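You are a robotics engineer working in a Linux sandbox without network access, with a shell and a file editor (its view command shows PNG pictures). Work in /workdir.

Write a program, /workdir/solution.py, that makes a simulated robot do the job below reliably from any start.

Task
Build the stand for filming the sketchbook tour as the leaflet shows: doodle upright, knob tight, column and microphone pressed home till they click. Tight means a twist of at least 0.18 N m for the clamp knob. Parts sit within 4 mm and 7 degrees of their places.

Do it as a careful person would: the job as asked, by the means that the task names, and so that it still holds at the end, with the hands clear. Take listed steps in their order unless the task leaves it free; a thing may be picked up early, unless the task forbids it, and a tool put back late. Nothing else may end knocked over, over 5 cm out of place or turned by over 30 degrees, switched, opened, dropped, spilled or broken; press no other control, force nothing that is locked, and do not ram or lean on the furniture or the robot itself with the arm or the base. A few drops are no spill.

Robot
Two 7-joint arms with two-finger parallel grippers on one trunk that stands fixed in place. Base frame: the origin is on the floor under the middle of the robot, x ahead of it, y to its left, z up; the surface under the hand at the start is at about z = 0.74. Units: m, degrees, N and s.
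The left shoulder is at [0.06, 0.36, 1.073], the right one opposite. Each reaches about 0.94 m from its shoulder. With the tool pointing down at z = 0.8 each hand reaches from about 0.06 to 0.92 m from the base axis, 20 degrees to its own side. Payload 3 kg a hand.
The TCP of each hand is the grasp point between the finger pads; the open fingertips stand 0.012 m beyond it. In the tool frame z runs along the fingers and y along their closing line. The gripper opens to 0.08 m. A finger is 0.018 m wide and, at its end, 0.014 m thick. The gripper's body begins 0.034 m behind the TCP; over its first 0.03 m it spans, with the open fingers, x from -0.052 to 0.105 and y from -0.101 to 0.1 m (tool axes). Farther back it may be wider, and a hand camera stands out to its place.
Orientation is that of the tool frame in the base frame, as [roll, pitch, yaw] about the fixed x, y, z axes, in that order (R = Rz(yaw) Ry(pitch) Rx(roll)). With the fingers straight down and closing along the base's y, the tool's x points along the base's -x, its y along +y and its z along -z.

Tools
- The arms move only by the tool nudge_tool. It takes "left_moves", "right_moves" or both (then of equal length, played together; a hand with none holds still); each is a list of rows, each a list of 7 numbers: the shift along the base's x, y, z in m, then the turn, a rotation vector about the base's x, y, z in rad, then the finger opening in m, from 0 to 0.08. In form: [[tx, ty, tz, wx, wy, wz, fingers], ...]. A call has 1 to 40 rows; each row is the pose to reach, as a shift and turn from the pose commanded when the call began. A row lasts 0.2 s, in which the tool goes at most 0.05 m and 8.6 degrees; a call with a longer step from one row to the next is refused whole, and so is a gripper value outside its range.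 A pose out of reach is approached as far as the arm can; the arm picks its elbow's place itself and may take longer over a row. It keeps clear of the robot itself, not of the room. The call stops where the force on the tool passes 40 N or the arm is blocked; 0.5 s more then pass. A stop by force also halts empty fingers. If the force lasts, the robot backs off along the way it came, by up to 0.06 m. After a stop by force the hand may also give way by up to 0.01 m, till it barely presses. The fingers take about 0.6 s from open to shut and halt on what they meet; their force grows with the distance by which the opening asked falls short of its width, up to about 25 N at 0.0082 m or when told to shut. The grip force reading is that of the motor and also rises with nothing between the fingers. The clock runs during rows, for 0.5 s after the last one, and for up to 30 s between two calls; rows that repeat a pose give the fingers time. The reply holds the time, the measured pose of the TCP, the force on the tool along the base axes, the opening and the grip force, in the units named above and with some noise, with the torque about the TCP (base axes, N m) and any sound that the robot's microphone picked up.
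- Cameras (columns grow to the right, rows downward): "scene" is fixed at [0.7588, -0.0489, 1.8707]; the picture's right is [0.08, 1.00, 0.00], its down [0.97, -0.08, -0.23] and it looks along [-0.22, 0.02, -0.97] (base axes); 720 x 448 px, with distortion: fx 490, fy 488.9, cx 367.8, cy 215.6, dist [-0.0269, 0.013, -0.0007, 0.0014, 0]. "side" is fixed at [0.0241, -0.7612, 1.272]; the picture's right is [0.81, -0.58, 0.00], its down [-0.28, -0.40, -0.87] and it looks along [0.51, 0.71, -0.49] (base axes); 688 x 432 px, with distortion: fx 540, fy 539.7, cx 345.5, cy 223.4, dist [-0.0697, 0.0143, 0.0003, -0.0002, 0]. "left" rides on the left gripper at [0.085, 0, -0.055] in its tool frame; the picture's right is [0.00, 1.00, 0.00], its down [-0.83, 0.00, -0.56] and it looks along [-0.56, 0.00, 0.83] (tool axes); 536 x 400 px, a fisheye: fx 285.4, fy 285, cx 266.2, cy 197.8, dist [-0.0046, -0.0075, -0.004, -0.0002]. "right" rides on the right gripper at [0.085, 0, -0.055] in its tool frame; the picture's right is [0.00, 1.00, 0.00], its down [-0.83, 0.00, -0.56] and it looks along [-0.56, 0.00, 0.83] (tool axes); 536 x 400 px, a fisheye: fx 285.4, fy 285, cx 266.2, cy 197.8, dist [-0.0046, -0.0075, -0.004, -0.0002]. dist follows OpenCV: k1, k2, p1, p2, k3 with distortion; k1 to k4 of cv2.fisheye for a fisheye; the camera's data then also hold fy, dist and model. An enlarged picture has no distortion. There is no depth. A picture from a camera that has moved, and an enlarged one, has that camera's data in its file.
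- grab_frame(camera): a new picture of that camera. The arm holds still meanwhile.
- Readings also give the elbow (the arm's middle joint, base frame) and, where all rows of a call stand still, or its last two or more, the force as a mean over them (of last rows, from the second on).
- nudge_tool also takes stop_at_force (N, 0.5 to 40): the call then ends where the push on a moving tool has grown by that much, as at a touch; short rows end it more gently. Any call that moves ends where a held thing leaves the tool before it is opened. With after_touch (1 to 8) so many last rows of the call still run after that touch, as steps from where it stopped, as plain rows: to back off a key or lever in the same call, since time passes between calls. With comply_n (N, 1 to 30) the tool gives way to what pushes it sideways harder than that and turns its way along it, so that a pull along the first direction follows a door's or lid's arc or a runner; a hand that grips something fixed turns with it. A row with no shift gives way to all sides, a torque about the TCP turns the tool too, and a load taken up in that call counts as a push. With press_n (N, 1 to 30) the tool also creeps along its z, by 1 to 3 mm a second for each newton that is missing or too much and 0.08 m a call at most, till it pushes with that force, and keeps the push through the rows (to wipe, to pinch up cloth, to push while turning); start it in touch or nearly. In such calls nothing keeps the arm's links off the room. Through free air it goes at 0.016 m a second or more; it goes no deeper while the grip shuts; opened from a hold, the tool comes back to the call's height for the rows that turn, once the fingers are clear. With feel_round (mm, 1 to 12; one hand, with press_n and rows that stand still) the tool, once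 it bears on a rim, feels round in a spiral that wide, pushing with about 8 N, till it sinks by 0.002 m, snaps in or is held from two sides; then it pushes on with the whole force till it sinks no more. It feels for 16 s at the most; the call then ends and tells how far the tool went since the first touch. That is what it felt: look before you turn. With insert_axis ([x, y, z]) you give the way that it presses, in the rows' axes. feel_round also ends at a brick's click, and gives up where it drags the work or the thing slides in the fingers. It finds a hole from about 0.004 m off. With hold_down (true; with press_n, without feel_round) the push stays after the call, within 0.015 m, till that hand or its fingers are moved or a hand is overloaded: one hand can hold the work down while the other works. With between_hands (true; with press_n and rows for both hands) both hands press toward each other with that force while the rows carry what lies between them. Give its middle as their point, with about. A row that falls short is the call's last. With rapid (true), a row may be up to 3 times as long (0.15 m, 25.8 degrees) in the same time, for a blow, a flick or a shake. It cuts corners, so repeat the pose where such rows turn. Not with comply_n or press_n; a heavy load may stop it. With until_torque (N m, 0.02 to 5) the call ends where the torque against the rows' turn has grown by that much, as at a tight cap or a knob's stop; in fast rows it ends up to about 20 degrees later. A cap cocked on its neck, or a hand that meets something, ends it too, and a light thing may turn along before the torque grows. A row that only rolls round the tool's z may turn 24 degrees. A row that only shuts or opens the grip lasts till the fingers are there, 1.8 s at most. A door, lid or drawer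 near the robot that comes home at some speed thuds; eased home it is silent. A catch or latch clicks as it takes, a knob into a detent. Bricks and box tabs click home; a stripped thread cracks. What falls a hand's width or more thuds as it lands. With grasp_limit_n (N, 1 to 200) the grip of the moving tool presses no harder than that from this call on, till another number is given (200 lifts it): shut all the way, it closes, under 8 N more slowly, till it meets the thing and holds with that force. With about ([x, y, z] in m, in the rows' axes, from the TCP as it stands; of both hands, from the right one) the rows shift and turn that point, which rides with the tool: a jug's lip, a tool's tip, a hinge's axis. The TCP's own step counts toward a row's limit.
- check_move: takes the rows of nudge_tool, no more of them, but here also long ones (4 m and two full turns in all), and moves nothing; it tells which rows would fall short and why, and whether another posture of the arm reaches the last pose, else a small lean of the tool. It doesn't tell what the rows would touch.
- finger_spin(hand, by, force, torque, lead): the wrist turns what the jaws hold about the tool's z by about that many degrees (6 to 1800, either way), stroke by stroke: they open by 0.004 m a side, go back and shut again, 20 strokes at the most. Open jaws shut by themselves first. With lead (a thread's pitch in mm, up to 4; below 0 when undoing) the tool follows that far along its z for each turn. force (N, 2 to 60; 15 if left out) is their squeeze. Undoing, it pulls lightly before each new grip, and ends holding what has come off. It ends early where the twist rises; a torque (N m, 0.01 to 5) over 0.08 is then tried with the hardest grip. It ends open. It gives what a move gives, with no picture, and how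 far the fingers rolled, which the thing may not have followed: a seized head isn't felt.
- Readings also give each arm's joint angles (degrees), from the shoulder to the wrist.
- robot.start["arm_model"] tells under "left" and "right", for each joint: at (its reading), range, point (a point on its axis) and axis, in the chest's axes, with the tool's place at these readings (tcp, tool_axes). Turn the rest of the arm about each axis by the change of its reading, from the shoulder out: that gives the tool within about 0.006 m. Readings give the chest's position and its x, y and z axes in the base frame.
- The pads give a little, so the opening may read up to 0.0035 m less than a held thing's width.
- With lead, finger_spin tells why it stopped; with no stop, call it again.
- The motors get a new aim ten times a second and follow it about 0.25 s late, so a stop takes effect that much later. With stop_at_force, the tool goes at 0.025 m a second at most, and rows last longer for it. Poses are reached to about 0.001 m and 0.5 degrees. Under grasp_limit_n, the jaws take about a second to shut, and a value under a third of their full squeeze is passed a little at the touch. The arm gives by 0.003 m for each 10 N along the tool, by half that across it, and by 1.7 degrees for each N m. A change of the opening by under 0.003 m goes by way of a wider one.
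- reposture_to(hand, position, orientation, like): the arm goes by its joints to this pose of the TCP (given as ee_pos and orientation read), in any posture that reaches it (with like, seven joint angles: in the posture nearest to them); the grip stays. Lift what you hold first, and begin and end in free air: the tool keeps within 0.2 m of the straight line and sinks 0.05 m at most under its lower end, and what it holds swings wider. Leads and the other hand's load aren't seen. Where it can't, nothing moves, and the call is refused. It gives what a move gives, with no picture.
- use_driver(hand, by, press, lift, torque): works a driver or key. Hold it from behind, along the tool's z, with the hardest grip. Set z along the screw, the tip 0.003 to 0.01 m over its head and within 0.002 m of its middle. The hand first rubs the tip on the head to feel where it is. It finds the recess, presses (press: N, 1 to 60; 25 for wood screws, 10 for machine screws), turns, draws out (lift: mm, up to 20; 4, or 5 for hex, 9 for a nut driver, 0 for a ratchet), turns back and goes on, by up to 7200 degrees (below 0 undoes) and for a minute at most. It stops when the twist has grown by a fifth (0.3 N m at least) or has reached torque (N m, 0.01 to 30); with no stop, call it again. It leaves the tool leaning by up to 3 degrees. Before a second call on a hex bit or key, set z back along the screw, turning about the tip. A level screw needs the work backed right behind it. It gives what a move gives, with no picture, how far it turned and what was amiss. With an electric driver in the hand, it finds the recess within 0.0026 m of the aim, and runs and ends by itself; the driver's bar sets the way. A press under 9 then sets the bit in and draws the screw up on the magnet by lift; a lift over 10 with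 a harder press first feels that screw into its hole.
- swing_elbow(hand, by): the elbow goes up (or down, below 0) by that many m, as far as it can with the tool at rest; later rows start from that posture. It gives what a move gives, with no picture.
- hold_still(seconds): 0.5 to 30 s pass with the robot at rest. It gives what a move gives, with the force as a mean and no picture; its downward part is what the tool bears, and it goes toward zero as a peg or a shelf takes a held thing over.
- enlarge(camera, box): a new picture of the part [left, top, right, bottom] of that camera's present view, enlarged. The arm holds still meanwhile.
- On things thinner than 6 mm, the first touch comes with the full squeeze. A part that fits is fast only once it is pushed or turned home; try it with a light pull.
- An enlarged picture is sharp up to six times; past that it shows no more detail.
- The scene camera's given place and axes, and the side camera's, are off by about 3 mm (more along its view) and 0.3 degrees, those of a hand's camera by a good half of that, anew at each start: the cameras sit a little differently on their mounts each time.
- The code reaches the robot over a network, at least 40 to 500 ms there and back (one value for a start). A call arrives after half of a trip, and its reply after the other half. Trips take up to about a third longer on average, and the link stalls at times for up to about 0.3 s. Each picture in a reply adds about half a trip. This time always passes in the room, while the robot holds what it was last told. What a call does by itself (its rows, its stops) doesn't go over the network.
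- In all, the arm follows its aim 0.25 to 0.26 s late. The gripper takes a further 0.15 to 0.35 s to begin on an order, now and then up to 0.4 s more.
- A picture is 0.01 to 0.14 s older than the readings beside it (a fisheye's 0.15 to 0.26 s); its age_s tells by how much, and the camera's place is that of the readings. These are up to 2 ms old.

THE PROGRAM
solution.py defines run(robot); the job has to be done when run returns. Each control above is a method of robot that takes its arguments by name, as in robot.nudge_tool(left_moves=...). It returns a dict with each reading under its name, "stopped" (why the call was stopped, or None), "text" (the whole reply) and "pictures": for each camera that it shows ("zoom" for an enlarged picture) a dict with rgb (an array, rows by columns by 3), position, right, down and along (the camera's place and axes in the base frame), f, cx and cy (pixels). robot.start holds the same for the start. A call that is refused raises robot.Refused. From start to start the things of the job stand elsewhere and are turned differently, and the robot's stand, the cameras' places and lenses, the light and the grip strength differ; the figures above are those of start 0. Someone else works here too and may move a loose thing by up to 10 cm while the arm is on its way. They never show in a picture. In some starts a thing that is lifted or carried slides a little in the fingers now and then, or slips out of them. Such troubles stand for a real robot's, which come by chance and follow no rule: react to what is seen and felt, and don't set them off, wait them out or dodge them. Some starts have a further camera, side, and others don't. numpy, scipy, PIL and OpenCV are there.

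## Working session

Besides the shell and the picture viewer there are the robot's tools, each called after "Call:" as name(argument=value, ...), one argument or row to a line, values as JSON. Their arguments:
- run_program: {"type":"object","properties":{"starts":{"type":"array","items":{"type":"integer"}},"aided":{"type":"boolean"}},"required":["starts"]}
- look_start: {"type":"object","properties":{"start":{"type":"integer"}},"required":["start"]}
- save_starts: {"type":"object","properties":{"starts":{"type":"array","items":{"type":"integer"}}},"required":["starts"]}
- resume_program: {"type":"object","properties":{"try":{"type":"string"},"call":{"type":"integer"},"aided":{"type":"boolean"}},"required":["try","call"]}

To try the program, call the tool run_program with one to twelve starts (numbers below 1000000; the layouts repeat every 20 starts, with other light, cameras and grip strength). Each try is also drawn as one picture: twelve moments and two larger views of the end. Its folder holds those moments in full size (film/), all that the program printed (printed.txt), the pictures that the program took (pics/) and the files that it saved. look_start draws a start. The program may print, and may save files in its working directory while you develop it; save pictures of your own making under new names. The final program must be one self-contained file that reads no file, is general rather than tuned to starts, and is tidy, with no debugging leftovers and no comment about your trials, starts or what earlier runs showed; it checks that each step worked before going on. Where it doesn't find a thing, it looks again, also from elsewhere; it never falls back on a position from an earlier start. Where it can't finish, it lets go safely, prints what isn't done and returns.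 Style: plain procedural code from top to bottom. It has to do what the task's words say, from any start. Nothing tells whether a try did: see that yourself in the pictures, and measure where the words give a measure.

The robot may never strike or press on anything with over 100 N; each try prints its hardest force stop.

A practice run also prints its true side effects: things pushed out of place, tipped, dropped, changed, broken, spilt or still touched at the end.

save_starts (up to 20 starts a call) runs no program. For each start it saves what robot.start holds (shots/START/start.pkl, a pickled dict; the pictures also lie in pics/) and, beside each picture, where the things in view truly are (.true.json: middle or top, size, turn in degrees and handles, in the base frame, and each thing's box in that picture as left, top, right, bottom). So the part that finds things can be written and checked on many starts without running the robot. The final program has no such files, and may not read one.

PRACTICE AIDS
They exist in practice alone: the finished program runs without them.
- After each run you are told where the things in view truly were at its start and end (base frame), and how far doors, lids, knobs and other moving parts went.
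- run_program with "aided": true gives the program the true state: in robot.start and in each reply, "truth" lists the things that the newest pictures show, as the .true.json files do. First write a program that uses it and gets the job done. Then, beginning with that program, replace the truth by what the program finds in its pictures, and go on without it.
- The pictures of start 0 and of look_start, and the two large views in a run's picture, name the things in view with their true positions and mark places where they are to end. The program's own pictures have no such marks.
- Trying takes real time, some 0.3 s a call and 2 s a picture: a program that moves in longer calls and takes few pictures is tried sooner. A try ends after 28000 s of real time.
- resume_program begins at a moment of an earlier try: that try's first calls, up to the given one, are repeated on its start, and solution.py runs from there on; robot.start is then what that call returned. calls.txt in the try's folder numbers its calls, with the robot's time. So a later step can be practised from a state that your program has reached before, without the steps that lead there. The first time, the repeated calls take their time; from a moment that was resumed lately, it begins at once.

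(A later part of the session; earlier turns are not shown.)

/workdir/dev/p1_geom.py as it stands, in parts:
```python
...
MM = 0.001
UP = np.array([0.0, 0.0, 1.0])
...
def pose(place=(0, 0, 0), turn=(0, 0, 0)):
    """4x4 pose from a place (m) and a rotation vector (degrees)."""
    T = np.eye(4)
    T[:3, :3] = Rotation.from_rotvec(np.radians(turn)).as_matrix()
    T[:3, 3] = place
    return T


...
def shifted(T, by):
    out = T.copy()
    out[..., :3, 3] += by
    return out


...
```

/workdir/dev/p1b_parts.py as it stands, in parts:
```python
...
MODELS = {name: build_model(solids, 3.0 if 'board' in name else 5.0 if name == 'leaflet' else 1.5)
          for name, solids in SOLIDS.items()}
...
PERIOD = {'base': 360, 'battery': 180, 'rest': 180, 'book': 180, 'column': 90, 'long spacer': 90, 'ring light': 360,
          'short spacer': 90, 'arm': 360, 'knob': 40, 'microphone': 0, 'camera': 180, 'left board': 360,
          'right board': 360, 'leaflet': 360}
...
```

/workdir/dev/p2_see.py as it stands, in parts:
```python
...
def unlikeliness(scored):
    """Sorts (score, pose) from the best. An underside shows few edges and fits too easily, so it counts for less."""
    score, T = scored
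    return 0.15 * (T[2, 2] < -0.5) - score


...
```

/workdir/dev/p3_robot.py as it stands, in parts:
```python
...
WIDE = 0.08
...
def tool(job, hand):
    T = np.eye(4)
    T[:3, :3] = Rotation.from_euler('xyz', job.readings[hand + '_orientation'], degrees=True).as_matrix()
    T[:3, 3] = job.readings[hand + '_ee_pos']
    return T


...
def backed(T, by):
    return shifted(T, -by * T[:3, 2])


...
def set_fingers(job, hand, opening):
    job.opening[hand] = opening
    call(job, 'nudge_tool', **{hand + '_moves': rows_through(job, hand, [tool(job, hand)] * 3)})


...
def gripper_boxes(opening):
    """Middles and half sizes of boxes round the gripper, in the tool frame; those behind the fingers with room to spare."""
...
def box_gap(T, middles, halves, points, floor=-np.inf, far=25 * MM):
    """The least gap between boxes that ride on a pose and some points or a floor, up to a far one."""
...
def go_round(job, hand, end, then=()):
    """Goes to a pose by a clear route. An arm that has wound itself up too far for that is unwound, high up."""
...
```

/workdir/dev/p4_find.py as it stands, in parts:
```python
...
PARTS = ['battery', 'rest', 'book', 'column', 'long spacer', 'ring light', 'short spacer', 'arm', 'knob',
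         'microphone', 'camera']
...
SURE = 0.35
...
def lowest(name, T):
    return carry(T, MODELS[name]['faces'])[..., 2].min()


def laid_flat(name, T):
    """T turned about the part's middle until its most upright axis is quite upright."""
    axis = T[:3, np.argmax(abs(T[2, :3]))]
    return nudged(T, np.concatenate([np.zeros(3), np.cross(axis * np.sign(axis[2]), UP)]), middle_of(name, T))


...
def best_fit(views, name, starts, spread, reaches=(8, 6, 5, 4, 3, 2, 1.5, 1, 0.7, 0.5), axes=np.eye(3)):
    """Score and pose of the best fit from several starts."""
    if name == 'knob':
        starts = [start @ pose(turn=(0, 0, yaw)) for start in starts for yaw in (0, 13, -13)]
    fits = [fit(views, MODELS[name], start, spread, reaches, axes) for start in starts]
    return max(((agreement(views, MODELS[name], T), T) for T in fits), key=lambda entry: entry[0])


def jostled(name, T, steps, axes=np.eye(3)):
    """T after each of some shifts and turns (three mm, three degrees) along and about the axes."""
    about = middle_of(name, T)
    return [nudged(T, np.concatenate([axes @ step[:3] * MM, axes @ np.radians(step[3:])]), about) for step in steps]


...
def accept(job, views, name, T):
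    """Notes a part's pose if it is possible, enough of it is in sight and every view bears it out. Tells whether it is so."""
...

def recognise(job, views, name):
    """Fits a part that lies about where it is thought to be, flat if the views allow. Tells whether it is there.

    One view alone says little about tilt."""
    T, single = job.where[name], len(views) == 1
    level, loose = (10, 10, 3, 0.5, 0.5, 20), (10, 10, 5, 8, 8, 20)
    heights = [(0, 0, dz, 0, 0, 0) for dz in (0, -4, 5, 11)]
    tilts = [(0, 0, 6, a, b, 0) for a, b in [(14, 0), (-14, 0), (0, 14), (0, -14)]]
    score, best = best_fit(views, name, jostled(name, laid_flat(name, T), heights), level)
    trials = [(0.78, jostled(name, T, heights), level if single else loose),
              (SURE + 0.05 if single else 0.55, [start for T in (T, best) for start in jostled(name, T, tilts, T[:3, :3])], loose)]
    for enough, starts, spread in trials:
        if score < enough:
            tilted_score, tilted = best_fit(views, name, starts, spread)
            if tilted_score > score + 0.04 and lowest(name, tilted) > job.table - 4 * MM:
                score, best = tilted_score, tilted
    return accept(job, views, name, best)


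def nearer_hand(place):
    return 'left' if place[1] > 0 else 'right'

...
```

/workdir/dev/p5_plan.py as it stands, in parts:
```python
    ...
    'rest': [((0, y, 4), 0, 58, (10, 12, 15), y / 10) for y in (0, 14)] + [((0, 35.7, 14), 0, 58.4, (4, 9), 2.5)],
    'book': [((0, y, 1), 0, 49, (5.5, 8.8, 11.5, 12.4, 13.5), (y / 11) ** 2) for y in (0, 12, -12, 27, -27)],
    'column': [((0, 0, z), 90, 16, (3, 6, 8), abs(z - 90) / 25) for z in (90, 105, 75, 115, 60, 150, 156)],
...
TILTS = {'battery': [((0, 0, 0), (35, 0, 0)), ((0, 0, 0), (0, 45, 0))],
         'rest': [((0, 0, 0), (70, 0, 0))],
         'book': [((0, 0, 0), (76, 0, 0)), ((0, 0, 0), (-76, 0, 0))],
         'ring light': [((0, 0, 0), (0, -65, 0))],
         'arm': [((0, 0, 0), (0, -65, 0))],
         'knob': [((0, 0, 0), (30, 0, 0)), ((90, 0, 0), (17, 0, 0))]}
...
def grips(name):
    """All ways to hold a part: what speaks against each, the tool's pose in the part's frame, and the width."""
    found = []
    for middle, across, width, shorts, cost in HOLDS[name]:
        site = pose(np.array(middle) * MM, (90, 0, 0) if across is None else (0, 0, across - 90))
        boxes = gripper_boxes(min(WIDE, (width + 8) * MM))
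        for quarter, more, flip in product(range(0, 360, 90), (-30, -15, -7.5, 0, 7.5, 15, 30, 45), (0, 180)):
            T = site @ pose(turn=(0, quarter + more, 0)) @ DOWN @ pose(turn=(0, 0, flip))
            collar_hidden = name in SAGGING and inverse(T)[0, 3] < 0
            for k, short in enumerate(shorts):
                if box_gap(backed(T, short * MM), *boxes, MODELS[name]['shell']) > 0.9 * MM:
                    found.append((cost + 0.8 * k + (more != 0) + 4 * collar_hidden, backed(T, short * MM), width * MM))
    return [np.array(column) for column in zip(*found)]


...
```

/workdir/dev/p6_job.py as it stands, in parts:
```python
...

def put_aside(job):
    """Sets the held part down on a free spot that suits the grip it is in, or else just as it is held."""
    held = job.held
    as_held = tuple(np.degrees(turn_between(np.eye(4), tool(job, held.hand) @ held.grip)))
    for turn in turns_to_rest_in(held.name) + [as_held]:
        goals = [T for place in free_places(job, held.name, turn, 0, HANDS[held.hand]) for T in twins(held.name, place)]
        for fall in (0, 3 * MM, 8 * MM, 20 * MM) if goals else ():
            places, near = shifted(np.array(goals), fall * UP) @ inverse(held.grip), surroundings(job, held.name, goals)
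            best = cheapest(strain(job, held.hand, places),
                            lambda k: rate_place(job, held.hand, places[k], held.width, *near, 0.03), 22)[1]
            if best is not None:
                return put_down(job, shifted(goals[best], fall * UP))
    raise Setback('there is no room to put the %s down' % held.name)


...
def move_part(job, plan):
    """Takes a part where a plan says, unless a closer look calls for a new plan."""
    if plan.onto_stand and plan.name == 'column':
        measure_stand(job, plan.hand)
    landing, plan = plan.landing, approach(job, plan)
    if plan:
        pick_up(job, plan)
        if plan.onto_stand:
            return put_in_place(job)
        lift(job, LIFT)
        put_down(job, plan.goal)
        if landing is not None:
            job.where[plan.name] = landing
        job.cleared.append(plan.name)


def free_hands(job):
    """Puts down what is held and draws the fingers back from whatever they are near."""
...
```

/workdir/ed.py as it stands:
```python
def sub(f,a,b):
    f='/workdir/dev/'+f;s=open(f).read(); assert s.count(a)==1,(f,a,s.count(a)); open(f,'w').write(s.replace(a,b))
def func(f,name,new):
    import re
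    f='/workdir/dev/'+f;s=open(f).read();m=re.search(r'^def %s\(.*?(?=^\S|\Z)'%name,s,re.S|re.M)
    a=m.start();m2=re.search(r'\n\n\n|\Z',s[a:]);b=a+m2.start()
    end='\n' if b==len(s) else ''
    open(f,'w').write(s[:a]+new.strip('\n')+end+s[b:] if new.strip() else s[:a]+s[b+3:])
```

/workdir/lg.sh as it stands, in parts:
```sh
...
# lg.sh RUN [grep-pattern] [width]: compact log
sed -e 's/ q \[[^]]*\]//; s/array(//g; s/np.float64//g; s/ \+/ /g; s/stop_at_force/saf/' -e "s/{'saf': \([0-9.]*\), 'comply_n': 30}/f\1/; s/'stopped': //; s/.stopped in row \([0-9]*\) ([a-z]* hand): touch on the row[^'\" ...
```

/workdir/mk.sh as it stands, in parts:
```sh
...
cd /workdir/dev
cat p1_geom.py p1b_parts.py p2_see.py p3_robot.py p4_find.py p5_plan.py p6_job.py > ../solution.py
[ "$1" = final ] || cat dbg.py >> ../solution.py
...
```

Call:
run_program(
  starts=[107,84,85,88],
  aided=true,
)

```text
start 107: the program ran to its end; ended at 909 s after 398 calls; force stops 0; side effects: none; picture: runs/029_start107/film.png
truly, at the start (base frame, m): long spacer middle [0.456, -0.171, 0.77], turned 65.0 degrees; ring light middle [0.571, 0.201, 0.757], turned 13.0 degrees; short spacer middle [0.465, -0.095, 0.758], turned -126.0 degrees; camera arm middle [0.715, -0.298, 0.757], turned -175.0 degrees; small camera middle [0.492, -0.039, 0.758], turned 5.0 degrees; battery pack middle [0.462, 0.061, 0.757], turned 144.0 degrees; book rest middle [0.559, -0.593, 0.75], turned 176.0 degrees; open doodle book middle [0.514, -0.418, 0.758], turned -91.0 degrees; square column middle [0.72, 0.182, 0.763], turned -90.0 degrees; clamp knob middle [0.426, -0.403, 0.749], turned 36.0 degrees; microphone middle [0.683, -0.529, 0.761], turned 116.0 degrees; stand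 parts board middle [0.61, 0.175, 0.749], turned -90.0 degrees; filming stand base middle [0.66, -0.1, 0.762], turned -90.0 degrees; stand parts board middle [0.615, -0.349, 0.747], turned -91.0 degrees
truly, at the end (base frame, m): long spacer middle [0.73, -0.1, 0.818], turned 0.0 degrees; ring light middle [0.661, -0.1, 0.859], turned -90.0 degrees; short spacer middle [0.73, -0.1, 0.888], turned -90.0 degrees; camera arm middle [0.675, -0.1, 0.916], turned -90.0 degrees; small camera middle [0.631, -0.1, 0.917], turned -90.0 degrees; battery pack middle [0.716, -0.162, 0.766], turned 90.0 degrees; book rest middle [0.631, -0.1, 0.766], turned -90.0 degrees; open doodle book middle [0.631, -0.1, 0.776], turned -90.0 degrees; square column middle [0.73, -0.1, 0.847], turned -90.0 degrees; clamp knob middle [0.73, -0.1, 0.936], turned 54.0 degrees; microphone middle [0.682, -0.1, 0.936], turned 150.0 degrees
The stand is built.

start 84: the program ran to its end; ended at 894 s after 514 calls; force stops 1, the hardest at 42 N; side effects: none; picture: runs/029_start84/film.png
truly, at the start (base frame, m): long spacer middle [0.416, -0.263, 0.776], turned 30.0 degrees; ring light middle [0.48, 0.315, 0.757], turned -93.0 degrees; short spacer middle [0.558, -0.381, 0.763], turned -167.0 degrees; camera arm middle [0.527, -0.266, 0.757], turned 14.0 degrees; small camera middle [0.725, 0.281, 0.758], turned 68.0 degrees; battery pack middle [0.371, 0.015, 0.75], turned -124.0 degrees; book rest middle [0.439, -0.475, 0.75], turned -21.0 degrees; open doodle book middle [0.41, -0.346, 0.758], turned -90.0 degrees; square column middle [0.624, 0.257, 0.763], turned -109.0 degrees; clamp knob middle [0.338, -0.152, 0.749], turned 78.0 degrees; microphone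 middle [0.632, -0.247, 0.767], turned 28.0 degrees; filming stand base middle [0.56, 0.0, 0.762], turned -90.0 degrees; stand parts board middle [0.514, 0.255, 0.749], turned -93.0 degrees; stand parts board middle [0.51, -0.275, 0.747], turned -90.0 degrees; filming stand leaflet middle [0.824, -0.05, 0.873], turned -88.0 degrees
truly, at the end (base frame, m): long spacer middle [0.63, 0.0, 0.818], turned 0.0 degrees; ring light middle [0.431, 0.326, 0.754], turned -135.0 degrees; short spacer middle [0.558, -0.381, 0.763], turned -167.0 degrees; camera arm middle [0.527, -0.266, 0.757], turned 14.0 degrees; small camera middle [0.725, 0.281, 0.758], turned 68.0 degrees; battery pack middle [0.615, -0.062, 0.766], turned 90.0 degrees; book rest middle [0.531, 0.001, 0.766], turned 90.0 degrees; open doodle book middle [0.531, 0.0, 0.776], turned -90.0 degrees; square column middle [0.63, 0.0, 0.847], turned -90.0 degrees; clamp knob middle [0.509, -0.693, 0.749], turned -69.0 degrees; microphone middle [0.632, -0.247, 0.767], turned 28.0 degrees; stand parts board middle [0.514, 0.255, 0.749], turned -93.0 degrees; filming stand base middle [0.56, 0.0, 0.762], turned -90.0 degrees
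spoiled rest True -1.0
spoil setback the left arm was stopped: stopped in row 14 (left hand): the force on the tool passed its limit at 42 N (the readings are from after the stop); the commanded pose is now the measured one
spoil setback the ring light is not where it was
spoil setback the ring light is not where it was
spoil setback the ring light is not where it was
spoiled knob True 0.01
spoiled knob True -1.0
Setback: the rest is not where it was
CAPPED

start 85: the program ran to its end; ended at 1813 s after 924 calls; force stops 0; side effects: none; picture: runs/029_start85/film.png
truly, at the start (base frame, m): long spacer middle [0.736, -0.08, 0.77], turned -27.0 degrees; ring light middle [0.541, 0.391, 0.757], turned -91.0 degrees; short spacer middle [0.577, -0.392, 0.758], turned 88.0 degrees; camera arm middle [0.703, -0.334, 0.756], turned 63.0 degrees; small camera middle [0.432, 0.137, 0.758], turned 34.0 degrees; battery pack middle [0.425, 0.026, 0.75], turned -96.0 degrees; book rest middle [0.552, -0.225, 0.756], turned 86.0 degrees; open doodle book middle [0.448, -0.274, 0.758], turned -102.0 degrees; square column middle [0.687, 0.339, 0.763], turned -107.0 degrees; clamp knob middle [0.396, -0.124, 0.749], turned -36.0 degrees; microphone middle [0.581, -0.088, 0.761], turned 134.0 degrees; stand parts board middle [0.577, 0.333, 0.749], turned -91.0 degrees; stand parts board middle [0.56, -0.226, 0.747], turned -102.0 degrees; filming stand base middle [0.61, 0.05, 0.762], turned -90.0 degrees; filming stand leaflet middle [0.881, 0.041, 0.873], turned -93.0 degrees
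truly, at the end (base frame, m): long spacer middle [0.68, 0.05, 0.818], turned -180.0 degrees; ring light middle [0.611, 0.05, 0.859], turned -90.0 degrees; short spacer middle [0.68, 0.05, 0.888], turned 90.0 degrees; camera arm middle [0.625, 0.05, 0.916], turned -90.0 degrees; small camera middle [0.581, 0.049, 0.917], turned 90.0 degrees; battery pack middle [0.666, -0.012, 0.766], turned 90.0 degrees; book rest middle [0.581, 0.051, 0.766], turned 90.0 degrees; open doodle book middle [0.581, 0.051, 0.776], turned -90.0 degrees; square column middle [0.68, 0.05, 0.847], turned -90.0 degrees; clamp knob middle [0.68, 0.05, 0.936], turned -91.0 degrees; microphone middle [0.632, 0.05, 0.936], turned 133.0 degrees
spoiled book True -1.0
spoiled arm True -0.99
spoiled battery True -0.0
Setback: the short spacer slipped out of the fingers
Setback: the arm is not where it was
Setback: the fingers did not close on the arm
Setback: the fingers did not close on the arm
The stand is built.

start 88: the program ran to its end; ended at 808 s after 409 calls; force stops 0; side effects: rig book is still touched; picture: runs/029_start88/film.png
truly, at the start (base frame, m): long spacer middle [0.339, -0.386, 0.77], turned -171.0 degrees; ring light middle [0.429, 0.361, 0.757], turned -64.0 degrees; short spacer middle [0.454, -0.39, 0.758], turned 131.0 degrees; camera arm middle [0.551, -0.205, 0.757], turned -17.0 degrees; small camera middle [0.341, -0.043, 0.758], turned 158.0 degrees; battery pack middle [0.352, 0.042, 0.75], turned 164.0 degrees; book rest middle [0.383, -0.174, 0.756], turned 69.0 degrees; open doodle book middle [0.36, -0.295, 0.758], turned -90.0 degrees; square column middle [0.55, 0.308, 0.763], turned -110.0 degrees; clamp knob middle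 [0.741, -0.22, 0.749], turned -30.0 degrees; microphone middle [0.583, -0.341, 0.767], turned -95.0 degrees; filming stand leaflet middle [0.732, 0.04, 0.873], turned -89.0 degrees; filming stand base middle [0.51, 0.05, 0.762], turned -90.0 degrees; stand parts board middle [0.46, -0.225, 0.747], turned -90.0 degrees; stand parts board middle [0.44, 0.301, 0.749], turned -90.0 degrees; yellow t-shirt middle [0.661, -0.528, 0.777], its own corners (two of the hem, then the upper outer ends) [[0.58, -0.484, 0.742], [0.748, -0.459, 0.752], [0.726, -0.514, 0.741], [0.626, -0.529, 0.741]], the middle of its top edge [0.748, -0.589, 0.746], 19% lying open
truly, at the end (base frame, m): long spacer middle [0.339, -0.386, 0.77], turned -171.0 degrees; ring light middle [0.429, 0.361, 0.757], turned -64.0 degrees; short spacer middle [0.454, -0.39, 0.758], turned 131.0 degrees; camera arm middle [0.74, 0.319, 0.747], turned -179.0 degrees; small camera middle [0.341, -0.043, 0.758], turned 158.0 degrees; battery pack middle [0.566, -0.011, 0.766], turned 90.0 degrees; book rest middle [0.481, 0.051, 0.766], turned 90.0 degrees; open doodle book middle [0.656, 0.36, 0.743], turned -45.0 degrees; square column middle [0.55, 0.308, 0.763], turned -110.0 degrees; clamp knob middle [0.741, -0.22, 0.749], turned -30.0 degrees; microphone middle [0.583, -0.341, 0.767], turned -95.0 degrees; stand parts board middle [0.44, 0.301, 0.749], turned -90.0 degrees; filming stand leaflet middle [0.732, 0.04, 0.873], turned -89.0 degrees; filming stand base middle [0.51, 0.05, 0.762], turned -90.0 degrees
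spoiled book True -1.0
spoiled arm True -0.99
spoiled battery True -0.0
Setback: the book is not where it was
Setback: the fingers did not close on the book
Setback: the fingers did not close on the book
Setback: the fingers did not close on the book
CAPPED
```

```bash
cd /workdir; cat lg.sh; sed -n '/SPOIL ring/,/SPOIL knob/p' runs/029_start84/log.txt | grep -vE '^(sight|fit (refresh|take_stock))' | sed 's/np.float64//g; s/array//g' | cut -c1-235 | head -64
```

```text
#!/bin/bash
# lg.sh RUN [grep-pattern] [width]: compact log
sed -e 's/ q \[[^]]*\]//; s/array(//g; s/np.float64//g; s/ \+/ /g; s/stop_at_force/saf/' -e "s/{'saf': \([0-9.]*\), 'comply_n': 30}/f\1/; s/'stopped': //; s/.stopped in row \([0-9]*\) ([a-z]* hand): touch on the row[^'\"]*'s[^\"]*\"/T\1/; s/nudge //; s/'insert_axis': \[0, 0, -1\]//; s/\[ /[/g; s/ \]/]/g; s/ [0-9.]*s$//" /workdir/runs/$1/log.txt | grep -E "${2:-.}" | cut -c1-${3:-190}
##### SPOIL ring light True
  #77 t167.6 nudge r 11  [ 268.  -619.4 1099.   -30.    -0.1   -0. ] F [0.5, 0.1, 0.3] o 0.0795 q [-45 -41  -5 152  -4  69 -18] 
  #79 t171.2 nudge l 14  [576.5 392.1 856.7  -2.4   1.1  30.9] F [0.1, -1.0, -0.7] o 0.0801 q [  1  30  -4 108   0  73  -5] 
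fit recognise ring light v [80] x4 score 0.64 moved [-2.15  0.33  0.44] [-0.06  0.13  0.07] err [-0.6  1.1  1.3] 0.3s
fit recognise ring light v [80] x4 score 0.64 moved [-2.07  0.28  0.31] [ 0.05 -0.32 -0.05] err [-0.5  1.1  1.2] 0.3s
plan ring light ('left', 'ASIDE', 'cost 12.8', 'tcp', ([-32.5,   0. ,  15. ]), 'pick', ([-3.,  1., 30.]), 'place', ([-45., -55., -55.]), 'fall', (0.0)) 0.0s
  #82 t174.1 nudge l 5  [553.2 313.2 826.8  -2.8   1.3  29.8] F [0.5, -0.8, 0.0] o 0.0298 q [  6  29  -1 114   2  67   1] 
fit recognise ring light v [80, 83] x4 score 0.68 moved [0.4  0.22 0.41] [-0.15 -0.21 -0.04] err [-0.2  1.3  1.7] 0.5s
fit recognise ring light v [80, 83] x4 score 0.68 moved [0.38 0.23 0.39] [-0.2  -0.36 -0.06] err [-0.2  1.3  1.7] 0.5s
plan ring light ('left', 'ASIDE', 'cost 12.8', 'tcp', ([-32.5,   0. ,  15. ]), 'pick', ([-3.,  1., 30.]), 'place', ([-45., -55., -55.]), 'fall', (0.0)) 0.0s
  #84 t176.7 nudge l 3  [553.2 313.4 826.8  -2.8   1.3  29.8] F [0.0, 0.3, -0.5] o 0.0298 q [  6  29  -1 114   2  67   1] 
  #85 t179.0 nudge l 8 {'stop_at_force': 6, 'comply_n': 30} [540.4 313.3 806.2  -2.3   1.   29.9] F [0.1, 0.3, 1.6] o 0.0298 q [  6  30  -1 117   2  63   1] 
  #86 t182.4 nudge l 14 {'stop_at_force': 6, 'comply_n': 30} [516.2 314.7 763.1  -2.8   1.3  29.9] F [0.5, -0.4, -0.6] o 0.0298 q [  6  33  -1 121   2  56   1] 
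fit pick_up ring light v [87] x1 score 0.76 moved [ 0.18  0.32 -0.17] [-0.01 -0.11 -0.12] err [-0.   1.6  1.6] 0.1s
  #88 t184.4 nudge l 3  [516.3 314.8 763.2  -2.7   1.2  29.8] F [0.3, 0.8, 0.6] o 0.0153 q [  6  33  -1 121   2  56   1] 
fit measure_grip ring light v [89] x1 score 0.76 moved [-0.14  1.25 -0.02] [ 0.06 -0.21 -0.24] err [-0.   1.7  1.7] 0.1s
  #90 t187.3 nudge l 9 {'stop_at_force': 12, 'comply_n': 30} [515.7 314.6 793.5  -2.8   1.3  29.8] F [0.4, -0.1, -0.8] o 0.0153 q [  6  29  -1 122   2  59   1] 
  #92 t193.2 nudge l 25  [487.6 270.1 907.8 -44.9 -54.6 -54.8] F [0.2, -0.4, 0.4] o 0.0153 q [  -8    3    3  161  126   67 -167] 
fit measure_grip ring light v [93] x1 score 0.22 moved [-0.2  -0.52 -0.37] [ 0.05  0.16 -0.01] err [-0.5  2.2 -0.4] 0.1s
fit check_grip ring light v [93] x1 score 0.22 moved [ 0.26 -0.52 -0.54] [0.04 0.53 0.06] err [-0.4  2.2 -0.1] 0.1s
fit check_grip ring light v [93] x1 score 0.13 moved [-0.01 -0.2   0.42] [-0.16 -4.18 -0.04] err [-5.2  7.4 -3.5] 0.1s
fit check_grip ring light v [93] x1 score 0.15 moved [-0.13 -0.3  -0.36] [-0.15  1.76 -0.08] err [ 4.7 -2.6  3.5] 0.1s
fit check_grip ring light v [93] x1 score 0.22 moved [ 0.26 -0.52 -5.52] [0.04 0.51 0.06] err [-0.4  2.2 -0.2] 0.2s
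fit check_grip ring light v [93] x1 score 0.13 moved [-0.   -0.26 -4.26] [-0.13 -3.6  -0.02] err [-5.2  7.3 -3.8] 0.1s
fit check_grip ring light v [93] x1 score 0.14 moved [-0.04 -0.33 -4.88] [-0.11  1.24 -0.05] err [ 4.6 -2.6  3.1] 0.2s
fit check_grip ring light v [93] x1 score 0.22 moved [ 0.44 -0.48 -0.46] [-0.11  0.41  0.42] err [-0.5  2.3 -0.2] 0.2s
fit check_grip ring light v [93] x1 score 0.15 moved [-5.58 -0.51 -2.18] [ -0.37 -10.13   1.83] err [-1.5  3.2 -0.9] 0.2s
fit check_grip ring light v [93] x1 score 0.17 moved [-1.01 -0.44 -1.93] [-0.27  3.49  0.29] err [ 5.2 -3.3  5.1] 0.1s
fit check_grip ring light v [93] x1 score 0.16 moved [-2.96 -0.33  1.05] [ 0.04 -3.38  0.78] err [-2.3  4.3 -1.7] 0.1s
fit check_grip ring light v [93] x1 score 0.14 moved [ 0.47 -0.07  3.46] [-0.65  1.99  1.62] err [-9.7 12.  -6.5] 0.1s
fit check_grip ring light v [93] x1 score 0.11 moved [ 1.93 -0.15  1.07] [-0.28 -1.87  1.31] err [-0.9  3.2  2.1] 0.1s
fit check_grip ring light v [93] x1 score 0.22 moved [ 6.41 -0.48 -0.46] [-0.12  0.42  0.43] err [-0.5  2.3 -0.2] 0.1s
fit check_grip ring light v [93] x1 score 0.19 moved [-2.25 -0.45 -3.55] [-0.07 -9.52  0.37] err [0.5 1.4 0.5] 0.1s
fit check_grip ring light v [93] x1 score 0.18 moved [ 3.92 -0.53 -2.48] [-0.24  4.26  0.47] err [ 5.9 -4.1  5.7] 0.1s
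fit check_grip ring light v [93] x1 score 0.13 moved [-6.7   0.12  3.28] [ -0.28 -16.19   0.68] err [  4.9  -2.3 -14. ] 0.2s
fit check_grip ring light v [93] x1 score 0.10 moved [-0.46  0.13  5.93] [-0.35 -1.72 -0.98] err [ -4.6   7.3 -19. ] 0.1s
fit check_grip ring light v [93] x1 score 0.15 moved [ 3.2  -0.05 -0.58] [-0.55  4.67  0.92] err [ 2.5 -0.1 -6.3] 0.1s
  #95 t197.9 nudge l 3  [488.8 269.5 908.1 -45.  -54.9 -55.3] F [-0.6, -0.1, 0.3] o 0.0153 q [  -8    4    2  161  126   68 -168] 
fit measure_grip ring light v [96] x1 score 0.22 moved [-0.08 -0.41 -0.27] [ 0.04  0.29 -0.03] err [-0.8  2.5 -1.1] 0.1s
fit check_grip ring light v [96] x1 score 0.22 moved [ 0.21 -0.4  -0.25] [0.05 0.46 0.04] err [-0.8  2.5 -1. ] 0.2s
fit check_grip ring light v [96] x1 score 0.12 moved [-0.01 -0.15  0.72] [-0.09 -4.1  -0.02] err [-5.6  7.7 -4.4] 0.1s
fit check_grip ring light v [96] x1 score 0.14 moved [-0.18 -0.33 -0.84] [-0.04  2.5  -0.02] err [ 4.2 -2.4  3.5] 0.1s
fit check_grip ring light v [96] x1 score 0.22 moved [ 0.22 -0.4  -5.23] [0.05 0.43 0.04] err [-0.8  2.5 -1. ] 0.1s
fit check_grip ring light v [96] x1 score 0.13 moved [ 0.02 -0.16 -4.19] [-0.08 -3.56 -0.01] err [-5.6  7.7 -4.5] 0.1s
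fit check_grip ring light v [96] x1 score 0.14 moved [-0.07 -0.28 -4.59] [-0.06  1.18 -0.02] err [ 4.2 -2.3  2.3] 0.1s
fit check_grip ring light v [96] x1 score 0.22 moved [ 0.37 -0.39 -0.18] [0.03 0.36 0.16] err [-0.9  2.6 -1. ] 0.1s
fit check_grip ring light v [96] x1 score 0.21 moved [-6.78 -0.33 -2.63] [ -0.25 -11.43   1.1 ] err [-0.9  2.8 -1.1] 0.1s
fit check_grip ring light v [96] x1 score 0.17 moved [-1.26 -0.4  -1.8 ] [-0.33  3.34  0.65] err [ 5.  -3.2  4.5] 0.1s
fit check_grip ring light v [96] x1 score 0.17 moved [-3.47 -0.26  1.03] [ 0.01 -2.72  0.7 ] err [-2.3  4.2 -2.2] 0.1s
fit check_grip ring light v [96] x1 score 0.13 moved [-0.32  0.12  3.44] [-0.31  0.9  -0.48] err [-9.4 11.9 -7.1] 0.1s
fit check_grip ring light v [96] x1 score 0.10 moved [ 1.58 -0.11  0.17] [-0.42 -0.85  1.51] err [-1.1  3.3  2.5] 0.1s
fit check_grip ring light v [96] x1 score 0.22 moved [ 6.33 -0.39 -0.19] [0.03 0.37 0.15] err [-0.8  2.6 -1. ] 0.1s
fit check_grip ring light v [96] x1 score 0.22 moved [-1.5  -0.38 -2.96] [  0.07 -10.74   0.08] err [-0.4  2.2 -0.7] 0.2s
fit check_grip ring light v [96] x1 score 0.17 moved [ 3.74 -0.49 -2.35] [-0.13  4.1   0.53] err [ 5.6 -4.   5.1] 0.1s
fit check_grip ring light v [96] x1 score 0.13 moved [-6.87  0.1   3.24] [  0.06 -15.96   0.5 ] err [  4.7  -2.1 -14.5] 0.2s
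fit check_grip ring light v [96] x1 score 0.11 moved [-0.45  0.2   7.03] [-0.25 -2.11 -1.36] err [ -5.    7.7 -20.7] 0.1s
fit check_grip ring light v [96] x1 score 0.18 moved [ 5.88  0.06 -4.2 ] [-1.05  9.55  1.49] err [ 0.2  2.2 -3.1] 0.2s
  #98 t202.6 nudge l 3  [488.8 269.5 908.1 -45.  -54.9 -55.3] F [0.2, 0.8, -1.6] o 0.0153 q [  -8    4    2  161  126   68 -168] 
fit measure_grip ring light v [99] x1 score 0.22 moved [-0.07 -0.38 -0.27] [ 0.03  0.29 -0.02] err [-0.8  1.6 -1.1] 0.1s
fit check_grip ring light v [99] x1 score 0.22 moved [ 0.22 -0.38 -0.25] [0.04 0.45 0.03] err [-0.7  1.5 -1. ] 0.2s
fit check_grip ring light v [99] x1 score 0.13 moved [-0.01 -0.13  0.85] [-0.09 -4.19 -0.02] err [-5.6  6.7 -4.5] 0.2s
fit check_grip ring light v [99] x1 score 0.14 moved [-0.11 -0.27  0.29] [-0.06  1.24 -0.02] err [ 4.2 -3.3  2.4] 0.1s
fit check_grip ring light v [99] x1 score 0.22 moved [ 0.23 -0.38 -5.23] [0.04 0.42 0.03] err [-0.7  1.5 -1. ] 0.1s
fit check_grip ring light v [99] x1 score 0.13 moved [ 0.   -0.16 -3.91] [-0.08 -3.53 -0.01] err [-5.6  6.7 -4.8] 0.1s
```

```bash
cd /workdir; for r in 029_start88 029_start85; do grep -B7 'SETBACK the fingers did not' runs/$r/log.txt | grep -vE '^(sight|fit (refresh|take_stock))' | sed 's/np.float64//g; s/array//g' | cut -c1-200 | head -20; echo; done
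```

```text
  #313 t616.8 nudge l 3  [654.8 364.2 831.3 -44.7   0.1  -0.4] F [-0.3, -0.1, -1.1] o 0.0627 q [  2  29  -2 118   2  34 -46] 
  #314 t619.0 nudge l 8 {'stop_at_force': 6, 'comply_n': 30} [656.3 363.1 802.8 -44.7   0.1   0.3] F [0.6, -0.2, 0.1] o 0.0627 q [  2  32  -2 116   2  32 -46] 
  #315 t620.0 nudge l 2 {'stop_at_force': 6, 'comply_n': 30} [657.4 362.5 804.2 -45.2   0.4  -0.1] F [-0.5, 0.5, 0.4] o 0.0627 q [  2  32  -2 116   2  31 -46] 
  #316 t621.0 nudge l 2 {'stop_at_force': 6, 'comply_n': 30} [656.4 363.1 804.1 -44.7   0.2   0.2] F [0.0, 0.6, -0.7] o 0.0627 q [  2  32  -2 116   2  32 -46] 
  #317 t624.4 nudge l 14 {'stop_at_force': 6, 'comply_n': 30} [656.3 363.3 754.1 -44.7  -0.1  -0.4] F [-0.1, 0.2, -0.1] o 0.0627 q [  2  39  -2 115   2  26 -47] 
fit pick_up book v [318] x1 score 0.63 moved [0.05 0.14 0.21] [-0.5  -0.14 -0.09] err [-1.2  0.3  0.9] 0.1s
  #319 t626.8 nudge l 3  [656.8 363.2 754.6 -45.1   0.1  -0.6] F [-0.5, 0.8, 2.4] o 0.0437 q [  2  39  -2 115   2  26 -47] 
SETBACK the fingers did not close on the book
--
fit recognise book v [341, 344] x4 score 0.65 moved [ 0.91 -0.2  -0.94] [ 0.29 -0.38 -0.21] err [-1.2 -0.4  0.2] 0.5s
plan book ('left', 'stand', 'cost 4.7', 'tcp', ([-0. , 12. , 14.5]), 'pick', ([-45.,   0.,  -0.]), 'place', ([-90.,   0.,   0.]), 'fall', (0.0)) 0.1s
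  #345 t677.6 nudge l 3  [647.3 371.5 827.6 -44.8   0.4   0.1] F [0.4, -0.3, -1.0] o 0.0628 q [  6  28  -7 119   6  33 -50] 
  #346 t679.5 nudge l 7 {'stop_at_force': 6, 'comply_n': 30} [648.1 371.5 804.4 -44.8  -0.1  -0.1] F [-0.6, 0.1, -0.1] o 0.0628 q [  5  31  -6 118   6  30 -50] 
  #347 t682.9 nudge l 14 {'stop_at_force': 6, 'comply_n': 30} [648.2 370.9 754.6 -44.8  -0.1  -0.1] F [-0.1, 0.6, -0.2] o 0.0628 q [  4  38  -5 116   7  26 -51] 
fit pick_up book v [348] x1 score 0.59 moved [-0.08  0.21  0.51] [-0.43  0.28 -0.09] err [-1.3 -0.2  0.6] 0.1s
  #349 t685.3 nudge l 3  [648.2 370.9 754.7 -44.8  -0.1  -0.1] F [-0.5, 0.0, -0.4] o 0.0437 q [  4  38  -5 116   7  26 -51] 
SETBACK the fingers did not close on the book
--
fit recognise book v [371, 374] x4 score 0.65 moved [ 0.63 -0.42 -0.34] [ 0.45  0.19 -0.12] err [-0.8  0.   0.8] 0.6s
plan book ('left', 'stand', 'cost 7.3', 'tcp', ([ -0. , -12. ,  13.4]), 'pick', ([-44.,   0.,   0.]), 'place', ([-90.,   0.,   0.]), 'fall', (0.0)) 0.5s

fit recognise arm v [723, 726] x4 score 0.59 moved [ 0.57 -1.5   1.22] [-0.29 -0.17 -0.17] err [ 2.  -0.8  0.3] 0.7s
plan arm ('left', 'ASIDE', 'cost 15.8', 'tcp', ([-20.3,  -0. ,  -5.2]), 'pick', ([-219.,    8.,   26.]), 'place', ([-135.,   60.,  -60.]), 'fall', (0.0)) 0.2s
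  #727 t1299.5 nudge l 3  [ 694.8  245.5  839.8 -217.1   13.5   22.4] F [-0.4, 1.0, 0.0] o 0.0291 q [  -6   52   27   76  -28   83 -191] 
  #728 t1301.5 nudge l 7 {'stop_at_force': 6, 'comply_n': 30} [ 688.6  253.8  818.7 -218.7    7.8   26.5] F [0.0, 0.7, 0.6] o 0.0291 q [  -9   55   28   75  -24   84 -196] 
  #729 t1305.0 nudge l 14 {'stop_at_force': 6, 'comply_n': 30} [ 667.4  259.3  774.5 -218.6    8.2   26.1] F [-1.0, 0.1, 0.6] o 0.0291 q [ -10   56   28   82  -26   77 -194] 
fit pick_up arm v [730] x1 score 0.70 moved [-0.53  0.62  0.18] [ 0.06  0.05 -0.09] err [ 1.4 -0.1  0.4] 0.1s
  #731 t1306.7 nudge l 3  [ 666.7  259.8  774.7 -218.6    8.2   26.1] F [-0.2, 0.2, -0.1] o 0.0251 q [ -11   56   28   82  -26   77 -194] 
SETBACK the fingers did not close on the arm
--
fit recognise arm v [755, 758] x4 score 0.59 moved [ 0.41 -0.9   0.99] [-0.34 -0.07 -0.16] err [ 1.3  0.1 -0.1] 0.5s
plan arm ('left', 'ASIDE', 'cost 20.5', 'tcp', ([-20.3,  -0. ,  -5.2]), 'pick', ([-217.,   13.,   22.]), 'place', ([-135.,   60.,  -60.]), 'fall', (0.0)) 0.2s
  #759 t1354.2 nudge l 3  [ 694.6  244.1  842.4 -217.1   13.4   22.3] F [-0.2, 0.3, -0.8] o 0.0351 q [ -14   56   39   75  -37   87 -187] 
  #760 t1356.5 nudge l 8 {'stop_at_force': 6, 'comply_n': 30} [ 686.3  248.6  818.8 -217.1   13.4   22.3] F [-0.7, 0.2, -0.1] o 0.0351 q [ -15   57   39   78  -38   84 -186] 
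  #761 t1359.9 nudge l 14 {'stop_at_force': 6, 'comply_n': 30} [ 667.1  259.8  774.8 -217.3   13.1   22.7] F [0.0, -0.1, 0.0] o 0.0351 q [ -17   58   38   84  -39   78 -185] 
fit pick_up arm v [762] x1 score 0.73 moved [-0.25  0.18  0.13] [ 0.16  0.06 -0.07] err [1.1 0.3 0.1] 0.1s
  #763 t1362.0 nudge l 3  [ 667.2  259.7  774.9 -217.3   13.1   22.7] F [-0.4, 0.1, -0.3] o 0.0247 q [ -17   58   38   84  -39   78 -185] 
SETBACK the fingers did not close on the arm
```

```bash
cd /workdir; sed -n '/SPOIL ring/,$p' runs/029_start84/log.txt | grep -vE '^(fit (refresh|take_stock|check_grip|measure_grip))' | sed 's/np.float64//g; s/array//g; s/  */ /g' | cut -c1-215 | sed -n '17,52p'
```

```text
 #92 t193.2 nudge l 25 [487.6 270.1 907.8 -44.9 -54.6 -54.8] F [0.2, -0.4, 0.4] o 0.0153 q [ -8 3 3 161 126 67 -167] 
 #95 t197.9 nudge l 3 [488.8 269.5 908.1 -45. -54.9 -55.3] F [-0.6, -0.1, 0.3] o 0.0153 q [ -8 4 2 161 126 68 -168] 
 #98 t202.6 nudge l 3 [488.8 269.5 908.1 -45. -54.9 -55.3] F [0.2, 0.8, -1.6] o 0.0153 q [ -8 4 2 161 126 68 -168] 
 #100 t208.3 nudge l 9 {'stop_at_force': 4, 'comply_n': 30} [487.6 270.2 876.7 -45.7 -55. -54.5] F [-0.3, -0.6, -0.8] o 0.0153 q [ -8 10 2 159 126 71 -172] 
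 #101 t211.4 nudge l 15 {'stop_at_force': 3, 'comply_n': 30} [488.9 270. 856.2 -45.1 -54.8 -55.2] F [-0.5, 0.8, 1.2] o 0.0153 q [ -8 15 2 157 127 73 -175] {'stopped': "stopped in row 13 (left hand): touch on the row
 #102 t212.9 nudge l 3 [488.8 270. 856.2 -45.1 -54.8 -55.2] F [-0.4, -0.4, -0.9] o 0.0236 q [ -8 15 2 157 127 73 -175] 
 #103 t215.8 nudge l 11 {'stop_at_force': 6, 'comply_n': 30} [460.9 297.3 864.9 -45.2 -54.9 -55.1] F [0.1, 1.0, -0.7] o 0.0236 q [ -11 12 -2 162 121 75 -174] 
 #105 t219.4 nudge l 15 [463.9 302.8 871.3 -49.9 -1.1 -1.8] F [-0.9, 1.0, 4.4] o 0.0795 q [ 0 -1 8 156 2 23 -44] {'stopped': 'stopped in row 14 (left hand): the force on the tool passed its limit at 42 N (the readin
SETBACK the left arm was stopped: stopped in row 14 (left hand): the force on the tool passed its limit at 42 N (the readings are from after the stop); the commanded pose is now the measured one
 #107 t223.1 nudge l 14 [ 271. 621.2 1098.9 30.1 -0.2 0.2] F [0.4, -0.1, -0.2] o 0.0795 q [-39 -40 -10 151 -7 70 -14] {'heard': 'thud', 'stops so far': '1, the hardest at 42 N'}
sight ring light scene [('0.58', [0.43, 0.327, 0.753], 1.0), ('0.64', [0.43, 0.327, 0.75], -1.0)] 11.7s
 #118 t241.3 nudge l 14 [427.1 327.3 844.6 -50.2 -0.1 0.1] F [0.7, 0.8, -0.3] o 0.0795 q [ 1 0 4 162 0 19 -46] {'stops so far': '1, the hardest at 42 N'}
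 #121 t245.9 nudge l 17 [429.9 313.2 846.4 50.2 0.3 0.2] F [-0.2, 0.8, -0.4] o 0.0795 q [ 1 0 6 161 -1 20 58] {'stops so far': '1, the hardest at 42 N'}
fit recognise ring light v [119, 122] x4 score 0.38 moved [-0.62 0.09 2.95] [ 2.05 1.2 -0.2 ] err [0.2 0.4 7.5] 0.7s
fit recognise ring light v [119, 122] x4 score 0.39 moved [-0.32 -0.82 4.64] [ 3.63 -1.3 -0.72] err [ 0.5 -0.5 9.2] 0.7s
fit recognise ring light v [119, 122] x8 score 0.39 moved [-0.96 -0.37 -1.83] [ 13.09 -11.64 -1.54] err [ 0.2 -0.2 8.7] 1.4s
plan ring light ('left', 'ASIDE', 'cost 9.4', 'tcp', ([-33.8, -0. , 12.9]), 'pick', ([-45., -19., -20.]), 'place', ([-90., 88., -0.]), 'fall', (0.0)) 0.0s
##### SPOIL ring light True
 #124 t254.2 nudge l 19 [424.2 442.5 862.5 -45. -18.8 -20. ] F [-0.1, 0.8, -0.4] o 0.0795 q [ 1 -4 -14 161 74 23 -128] {'stops so far': '1, the hardest at 42 N'}
fit recognise ring light v [125] x4 score 0.28 moved [-0.85 -0.73 -1.44] [ 0.59 0.06 -0.69] err [-0.7 -0.3 6.1] 0.6s
fit recognise ring light v [125] x4 score 0.26 moved [-1.85 1.86 0.14] [-0.59 -0.88 -1.24] err [-1.7 2.3 7.7] 0.6s
fit recognise ring light v [125] x8 score 0.20 moved [-4.57 5.68 0.77] [ 4.33 -7.84 -2.28] err [-4.3 5.9 14.3] 1.1s
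SETBACK the ring light is not where it was
 #127 t261.1 nudge l 16 [ 269.7 619.5 1102.1 30.2 -0.2 -0.1] F [0.4, -0.2, 0.2] o 0.0795 q [-54 -40 2 151 2 70 -22] {'stops so far': '1, the hardest at 42 N'}
 #138 t267.7 nudge l 14 [428.6 328.2 845.5 -50.1 -0.1 0. ] F [1.0, 0.0, 0.3] o 0.0795 q [-17 0 22 162 1 19 -46] {'stops so far': '1, the hardest at 42 N'}
 #141 t272.2 nudge l 17 [429.4 314.7 848.3 50.1 0.1 0.2] F [1.0, -0.5, 0.3] o 0.0795 q [-16 -1 23 161 0 20 57] {'stops so far': '1, the hardest at 42 N'}
fit recognise ring light v [139, 142] x4 score 0.37 moved [ 0.2 0.11 -0.39] [ 2. 0.9 -0.12] err [0.4 0.5 7.1] 0.6s
fit recognise ring light v [139, 142] x4 score 0.38 moved [-0.07 -0.26 0.5 ] [ 1.67 -0.5 -0.56] err [0.1 0.1 8. ] 0.5s
fit recognise ring light v [139, 142] x8 score 0.37 moved [ 0.64 -0.14 -4.28] [11.52 -8.36 -0.7 ] err [0.9 0.1 9.3] 1.1s
plan ring light ('left', 'ASIDE', 'cost 9.4', 'tcp', ([-33.8, -0. , 12.9]), 'pick', ([-45., -19., -20.]), 'place', ([-90., 88., -0.]), 'fall', (0.0)) 0.0s
##### SPOIL ring light True
 #144 t280.1 nudge l 19 [424.7 442.4 863.1 -45.1 -19. -20.3] F [0.4, 0.0, 0.0] o 0.0795 q [ -14 -3 1 161 76 24 -129] {'stops so far': '1, the hardest at 42 N'}
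fit recognise ring light v [145] x4 score 0.28 moved [-0.91 -1.19 -0.91] [ 0.62 0.07 -0.7 ] err [-0.5 -0.7 6.2] 0.6s
fit recognise ring light v [145] x4 score 0.27 moved [-1.64 1.33 0.5 ] [-0.53 -0.7 -1.01] err [-1.3 1.8 7.7] 0.5s
fit recognise ring light v [145] x8 score 0.20 moved [-4.6 5.63 1.56] [ 4.38 -7.42 -2.25] err [-4.1 5.9 14.7] 1.1s
SETBACK the ring light is not where it was
```

```bash
cd /workdir; cat > /tmp/ng.py <<'E'
exec(open('/workdir/dev/t_state.py').read())
print({n:len(grips(n)[0]) for n in PARTS})
E
OMP_NUM_THREADS=1 python3 /tmp/ng.py; PYTHONPATH=. python3 - <<'E'
from ed import *
sub('p5_plan.py',"0, 49, (5.5,","0, 47, (5.5,")
sub('p5_plan.py',"""        boxes = gripper_boxes(min(WIDE, (width + 8) * MM))
""","""        tests = [(gripper_boxes(min(WIDE, (width + 8) * MM)), 0.9 * MM), (gripper_boxes((width + 3) * MM), 0)]
""")
sub('p5_plan.py',"""                if box_gap(backed(T, short * MM), *boxes, MODELS[name]['shell']) > 0.9 * MM:""",
"""                if all(box_gap(backed(T, short * MM), *boxes, MODELS[name]['shell']) > room for boxes, room in tests):""")
sub('p6_job.py',"""        if landing is not None:
            job.where[plan.name] = landing
        job.cleared.append(plan.name)
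""","""        job.cleared.append(plan.name)
        if landing is not None:
            let_sink(job, plan, landing)
""")
sub('p6_job.py',"""def put_aside(job):""","""def let_sink(job, plan, landing):
    \"\"\"Draws the open hand back and up from a part that was let go on its edge and may lean on it.\"\"\"
    job.where[plan.name] = landing
    set_fingers(job, plan.hand, WIDE)
    go_round(job, plan.hand, shifted(backed(tool(job, plan.hand), 0.03), 0.08 * UP))


def put_aside(job):""")
func('p4_find.py','recognise','''def recognise(job, views, name):
    """Fits a part that lies about where it is thought to be, flat if the views allow. Tells whether it is there.

    One view alone says little about tilt, or about which side is up."""
    T, single = job.where[name], len(views) == 1
    level, loose = (10, 10, 3, 0.5, 0.5, 20), (10, 10, 5, 8, 8, 20)
    heights = [(0, 0, dz, 0, 0, 0) for dz in (0, -4, 5, 11)]
    tilts = [(0, 0, 6, a, b, 0) for a, b in [(14, 0), (-14, 0), (0, 14), (0, -14)]]
    best = best_fit(views, name, jostled(name, laid_flat(name, T), heights), level)
    trials = [(0.78, jostled(name, T, heights), level if single else loose),
              (SURE + 0.05 if single else 0.55,
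               [start for T in (T, best[1]) for start in jostled(name, T, tilts, T[:3, :3])], loose)]
    if name in TILTS and not single:
        trials.append((0.55, jostled(name, turned_over(name, T), heights), loose))
    for enough, starts, spread in trials:
        if -unlikeliness(best) < enough:
            other = best_fit(views, name, starts, spread)
            if unlikeliness(other) < unlikeliness(best) - 0.04 and lowest(name, other[1]) > job.table - 4 * MM:
                best = other
    return accept(job, views, name, best[1])
''')
func('p2_see.py','twins','''def turned_over(name, T):
    return T @ pose(2 * MODELS[name]['middle'] * UP, (180, 0, 0))


def twins(name, T):
    """The poses in which a thing looks as it does in T."""
    sides = [T, turned_over(name, T)] if name in ('battery', 'long spacer', 'short spacer') else [T]
    return [side @ pose(turn=(0, 0, yaw)) for side in sides for yaw in range(0, 360, PERIOD[name] or 15)]
''')
E
OMP_NUM_THREADS=1 python3 /tmp/ng.py; sed -n 1,59p dev/refit.py | cut -c1-220 | head -30
```

```text
{'battery': 574, 'rest': 303, 'book': 1304, 'column': 662, 'long spacer': 704, 'ring light': 346, 'short spacer': 688, 'arm': 298, 'knob': 320, 'microphone': 320, 'camera': 384}
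{'battery': 574, 'rest': 303, 'book': 1304, 'column': 662, 'long spacer': 704, 'ring light': 250, 'short spacer': 688, 'arm': 270, 'knob': 320, 'microphone': 302, 'camera': 384}
exec(open('/workdir/dev/off.py').read())
cv2.setNumThreads(1)
np.set_printoptions(suppress=True,precision=2,linewidth=200)
def load(run,n):
    v=pickle.load(open(f'/workdir/runs/{run}/v/{n:03d}.pkl','rb'))
    v['rgb']=cv2.imdecode(v['rgb'],1).astype(np.float32)*np.float32(v['gain'])
    v['leeway']=2.5;v['named']=v['blockers'];v['blockers']=[(MODELS[k],T) for k,T in v['named']]+gripper_blockers(v)
    return v
def gripper_blockers(v):
    return [(gripper_model(v['opening']),v['tool'])] if 'gripper_model' in globals() else [(build_model([finger(s,v['opening']) for s in (1,-1)],20),v['tool'])]
def loadfit(path):
    f=pickle.load(open(path,'rb'));run=path.split('/')[-3];f['V']=[load(run,n) for n in f['views']];return f
_V={}
def old_views(key):
    if not _V:
        V=pickle.load(open('/workdir/runs/004_start0/views.pkl','rb'));_V['V']=V;_V['m']={}
        for h in ('left','right'):
            W=[make_view(x[3],h) for x in V if x[0]=='base' and x[1]==h]
            B,_V['m'][h]=fit_with_camera(W,MODELS['base'],true_pose(0,'base',MODELS),(20,20,10,.1,.1,5))
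    out=[]
    for x in _V['V']:
        if x[0] in key:
            v=make_view(x[3],x[1]);v['T']=v['T']@_V['m'][x[1]];out.append(v)
    return out
def refit(name,mk,D,groups,stiff={},reaches=(2,2,1.5,1.5,1,1,1,.7,.7,.7,.5,.5)):
    D=dict(D);D0=dict(D)
    def make(d): return mk(SimpleNamespace(**d))
    def verts(d): return np.concatenate([r.reshape(-1,3) for c,r in make(d)])
    def jac(m):
        V0=verts(D);ends=[]
```

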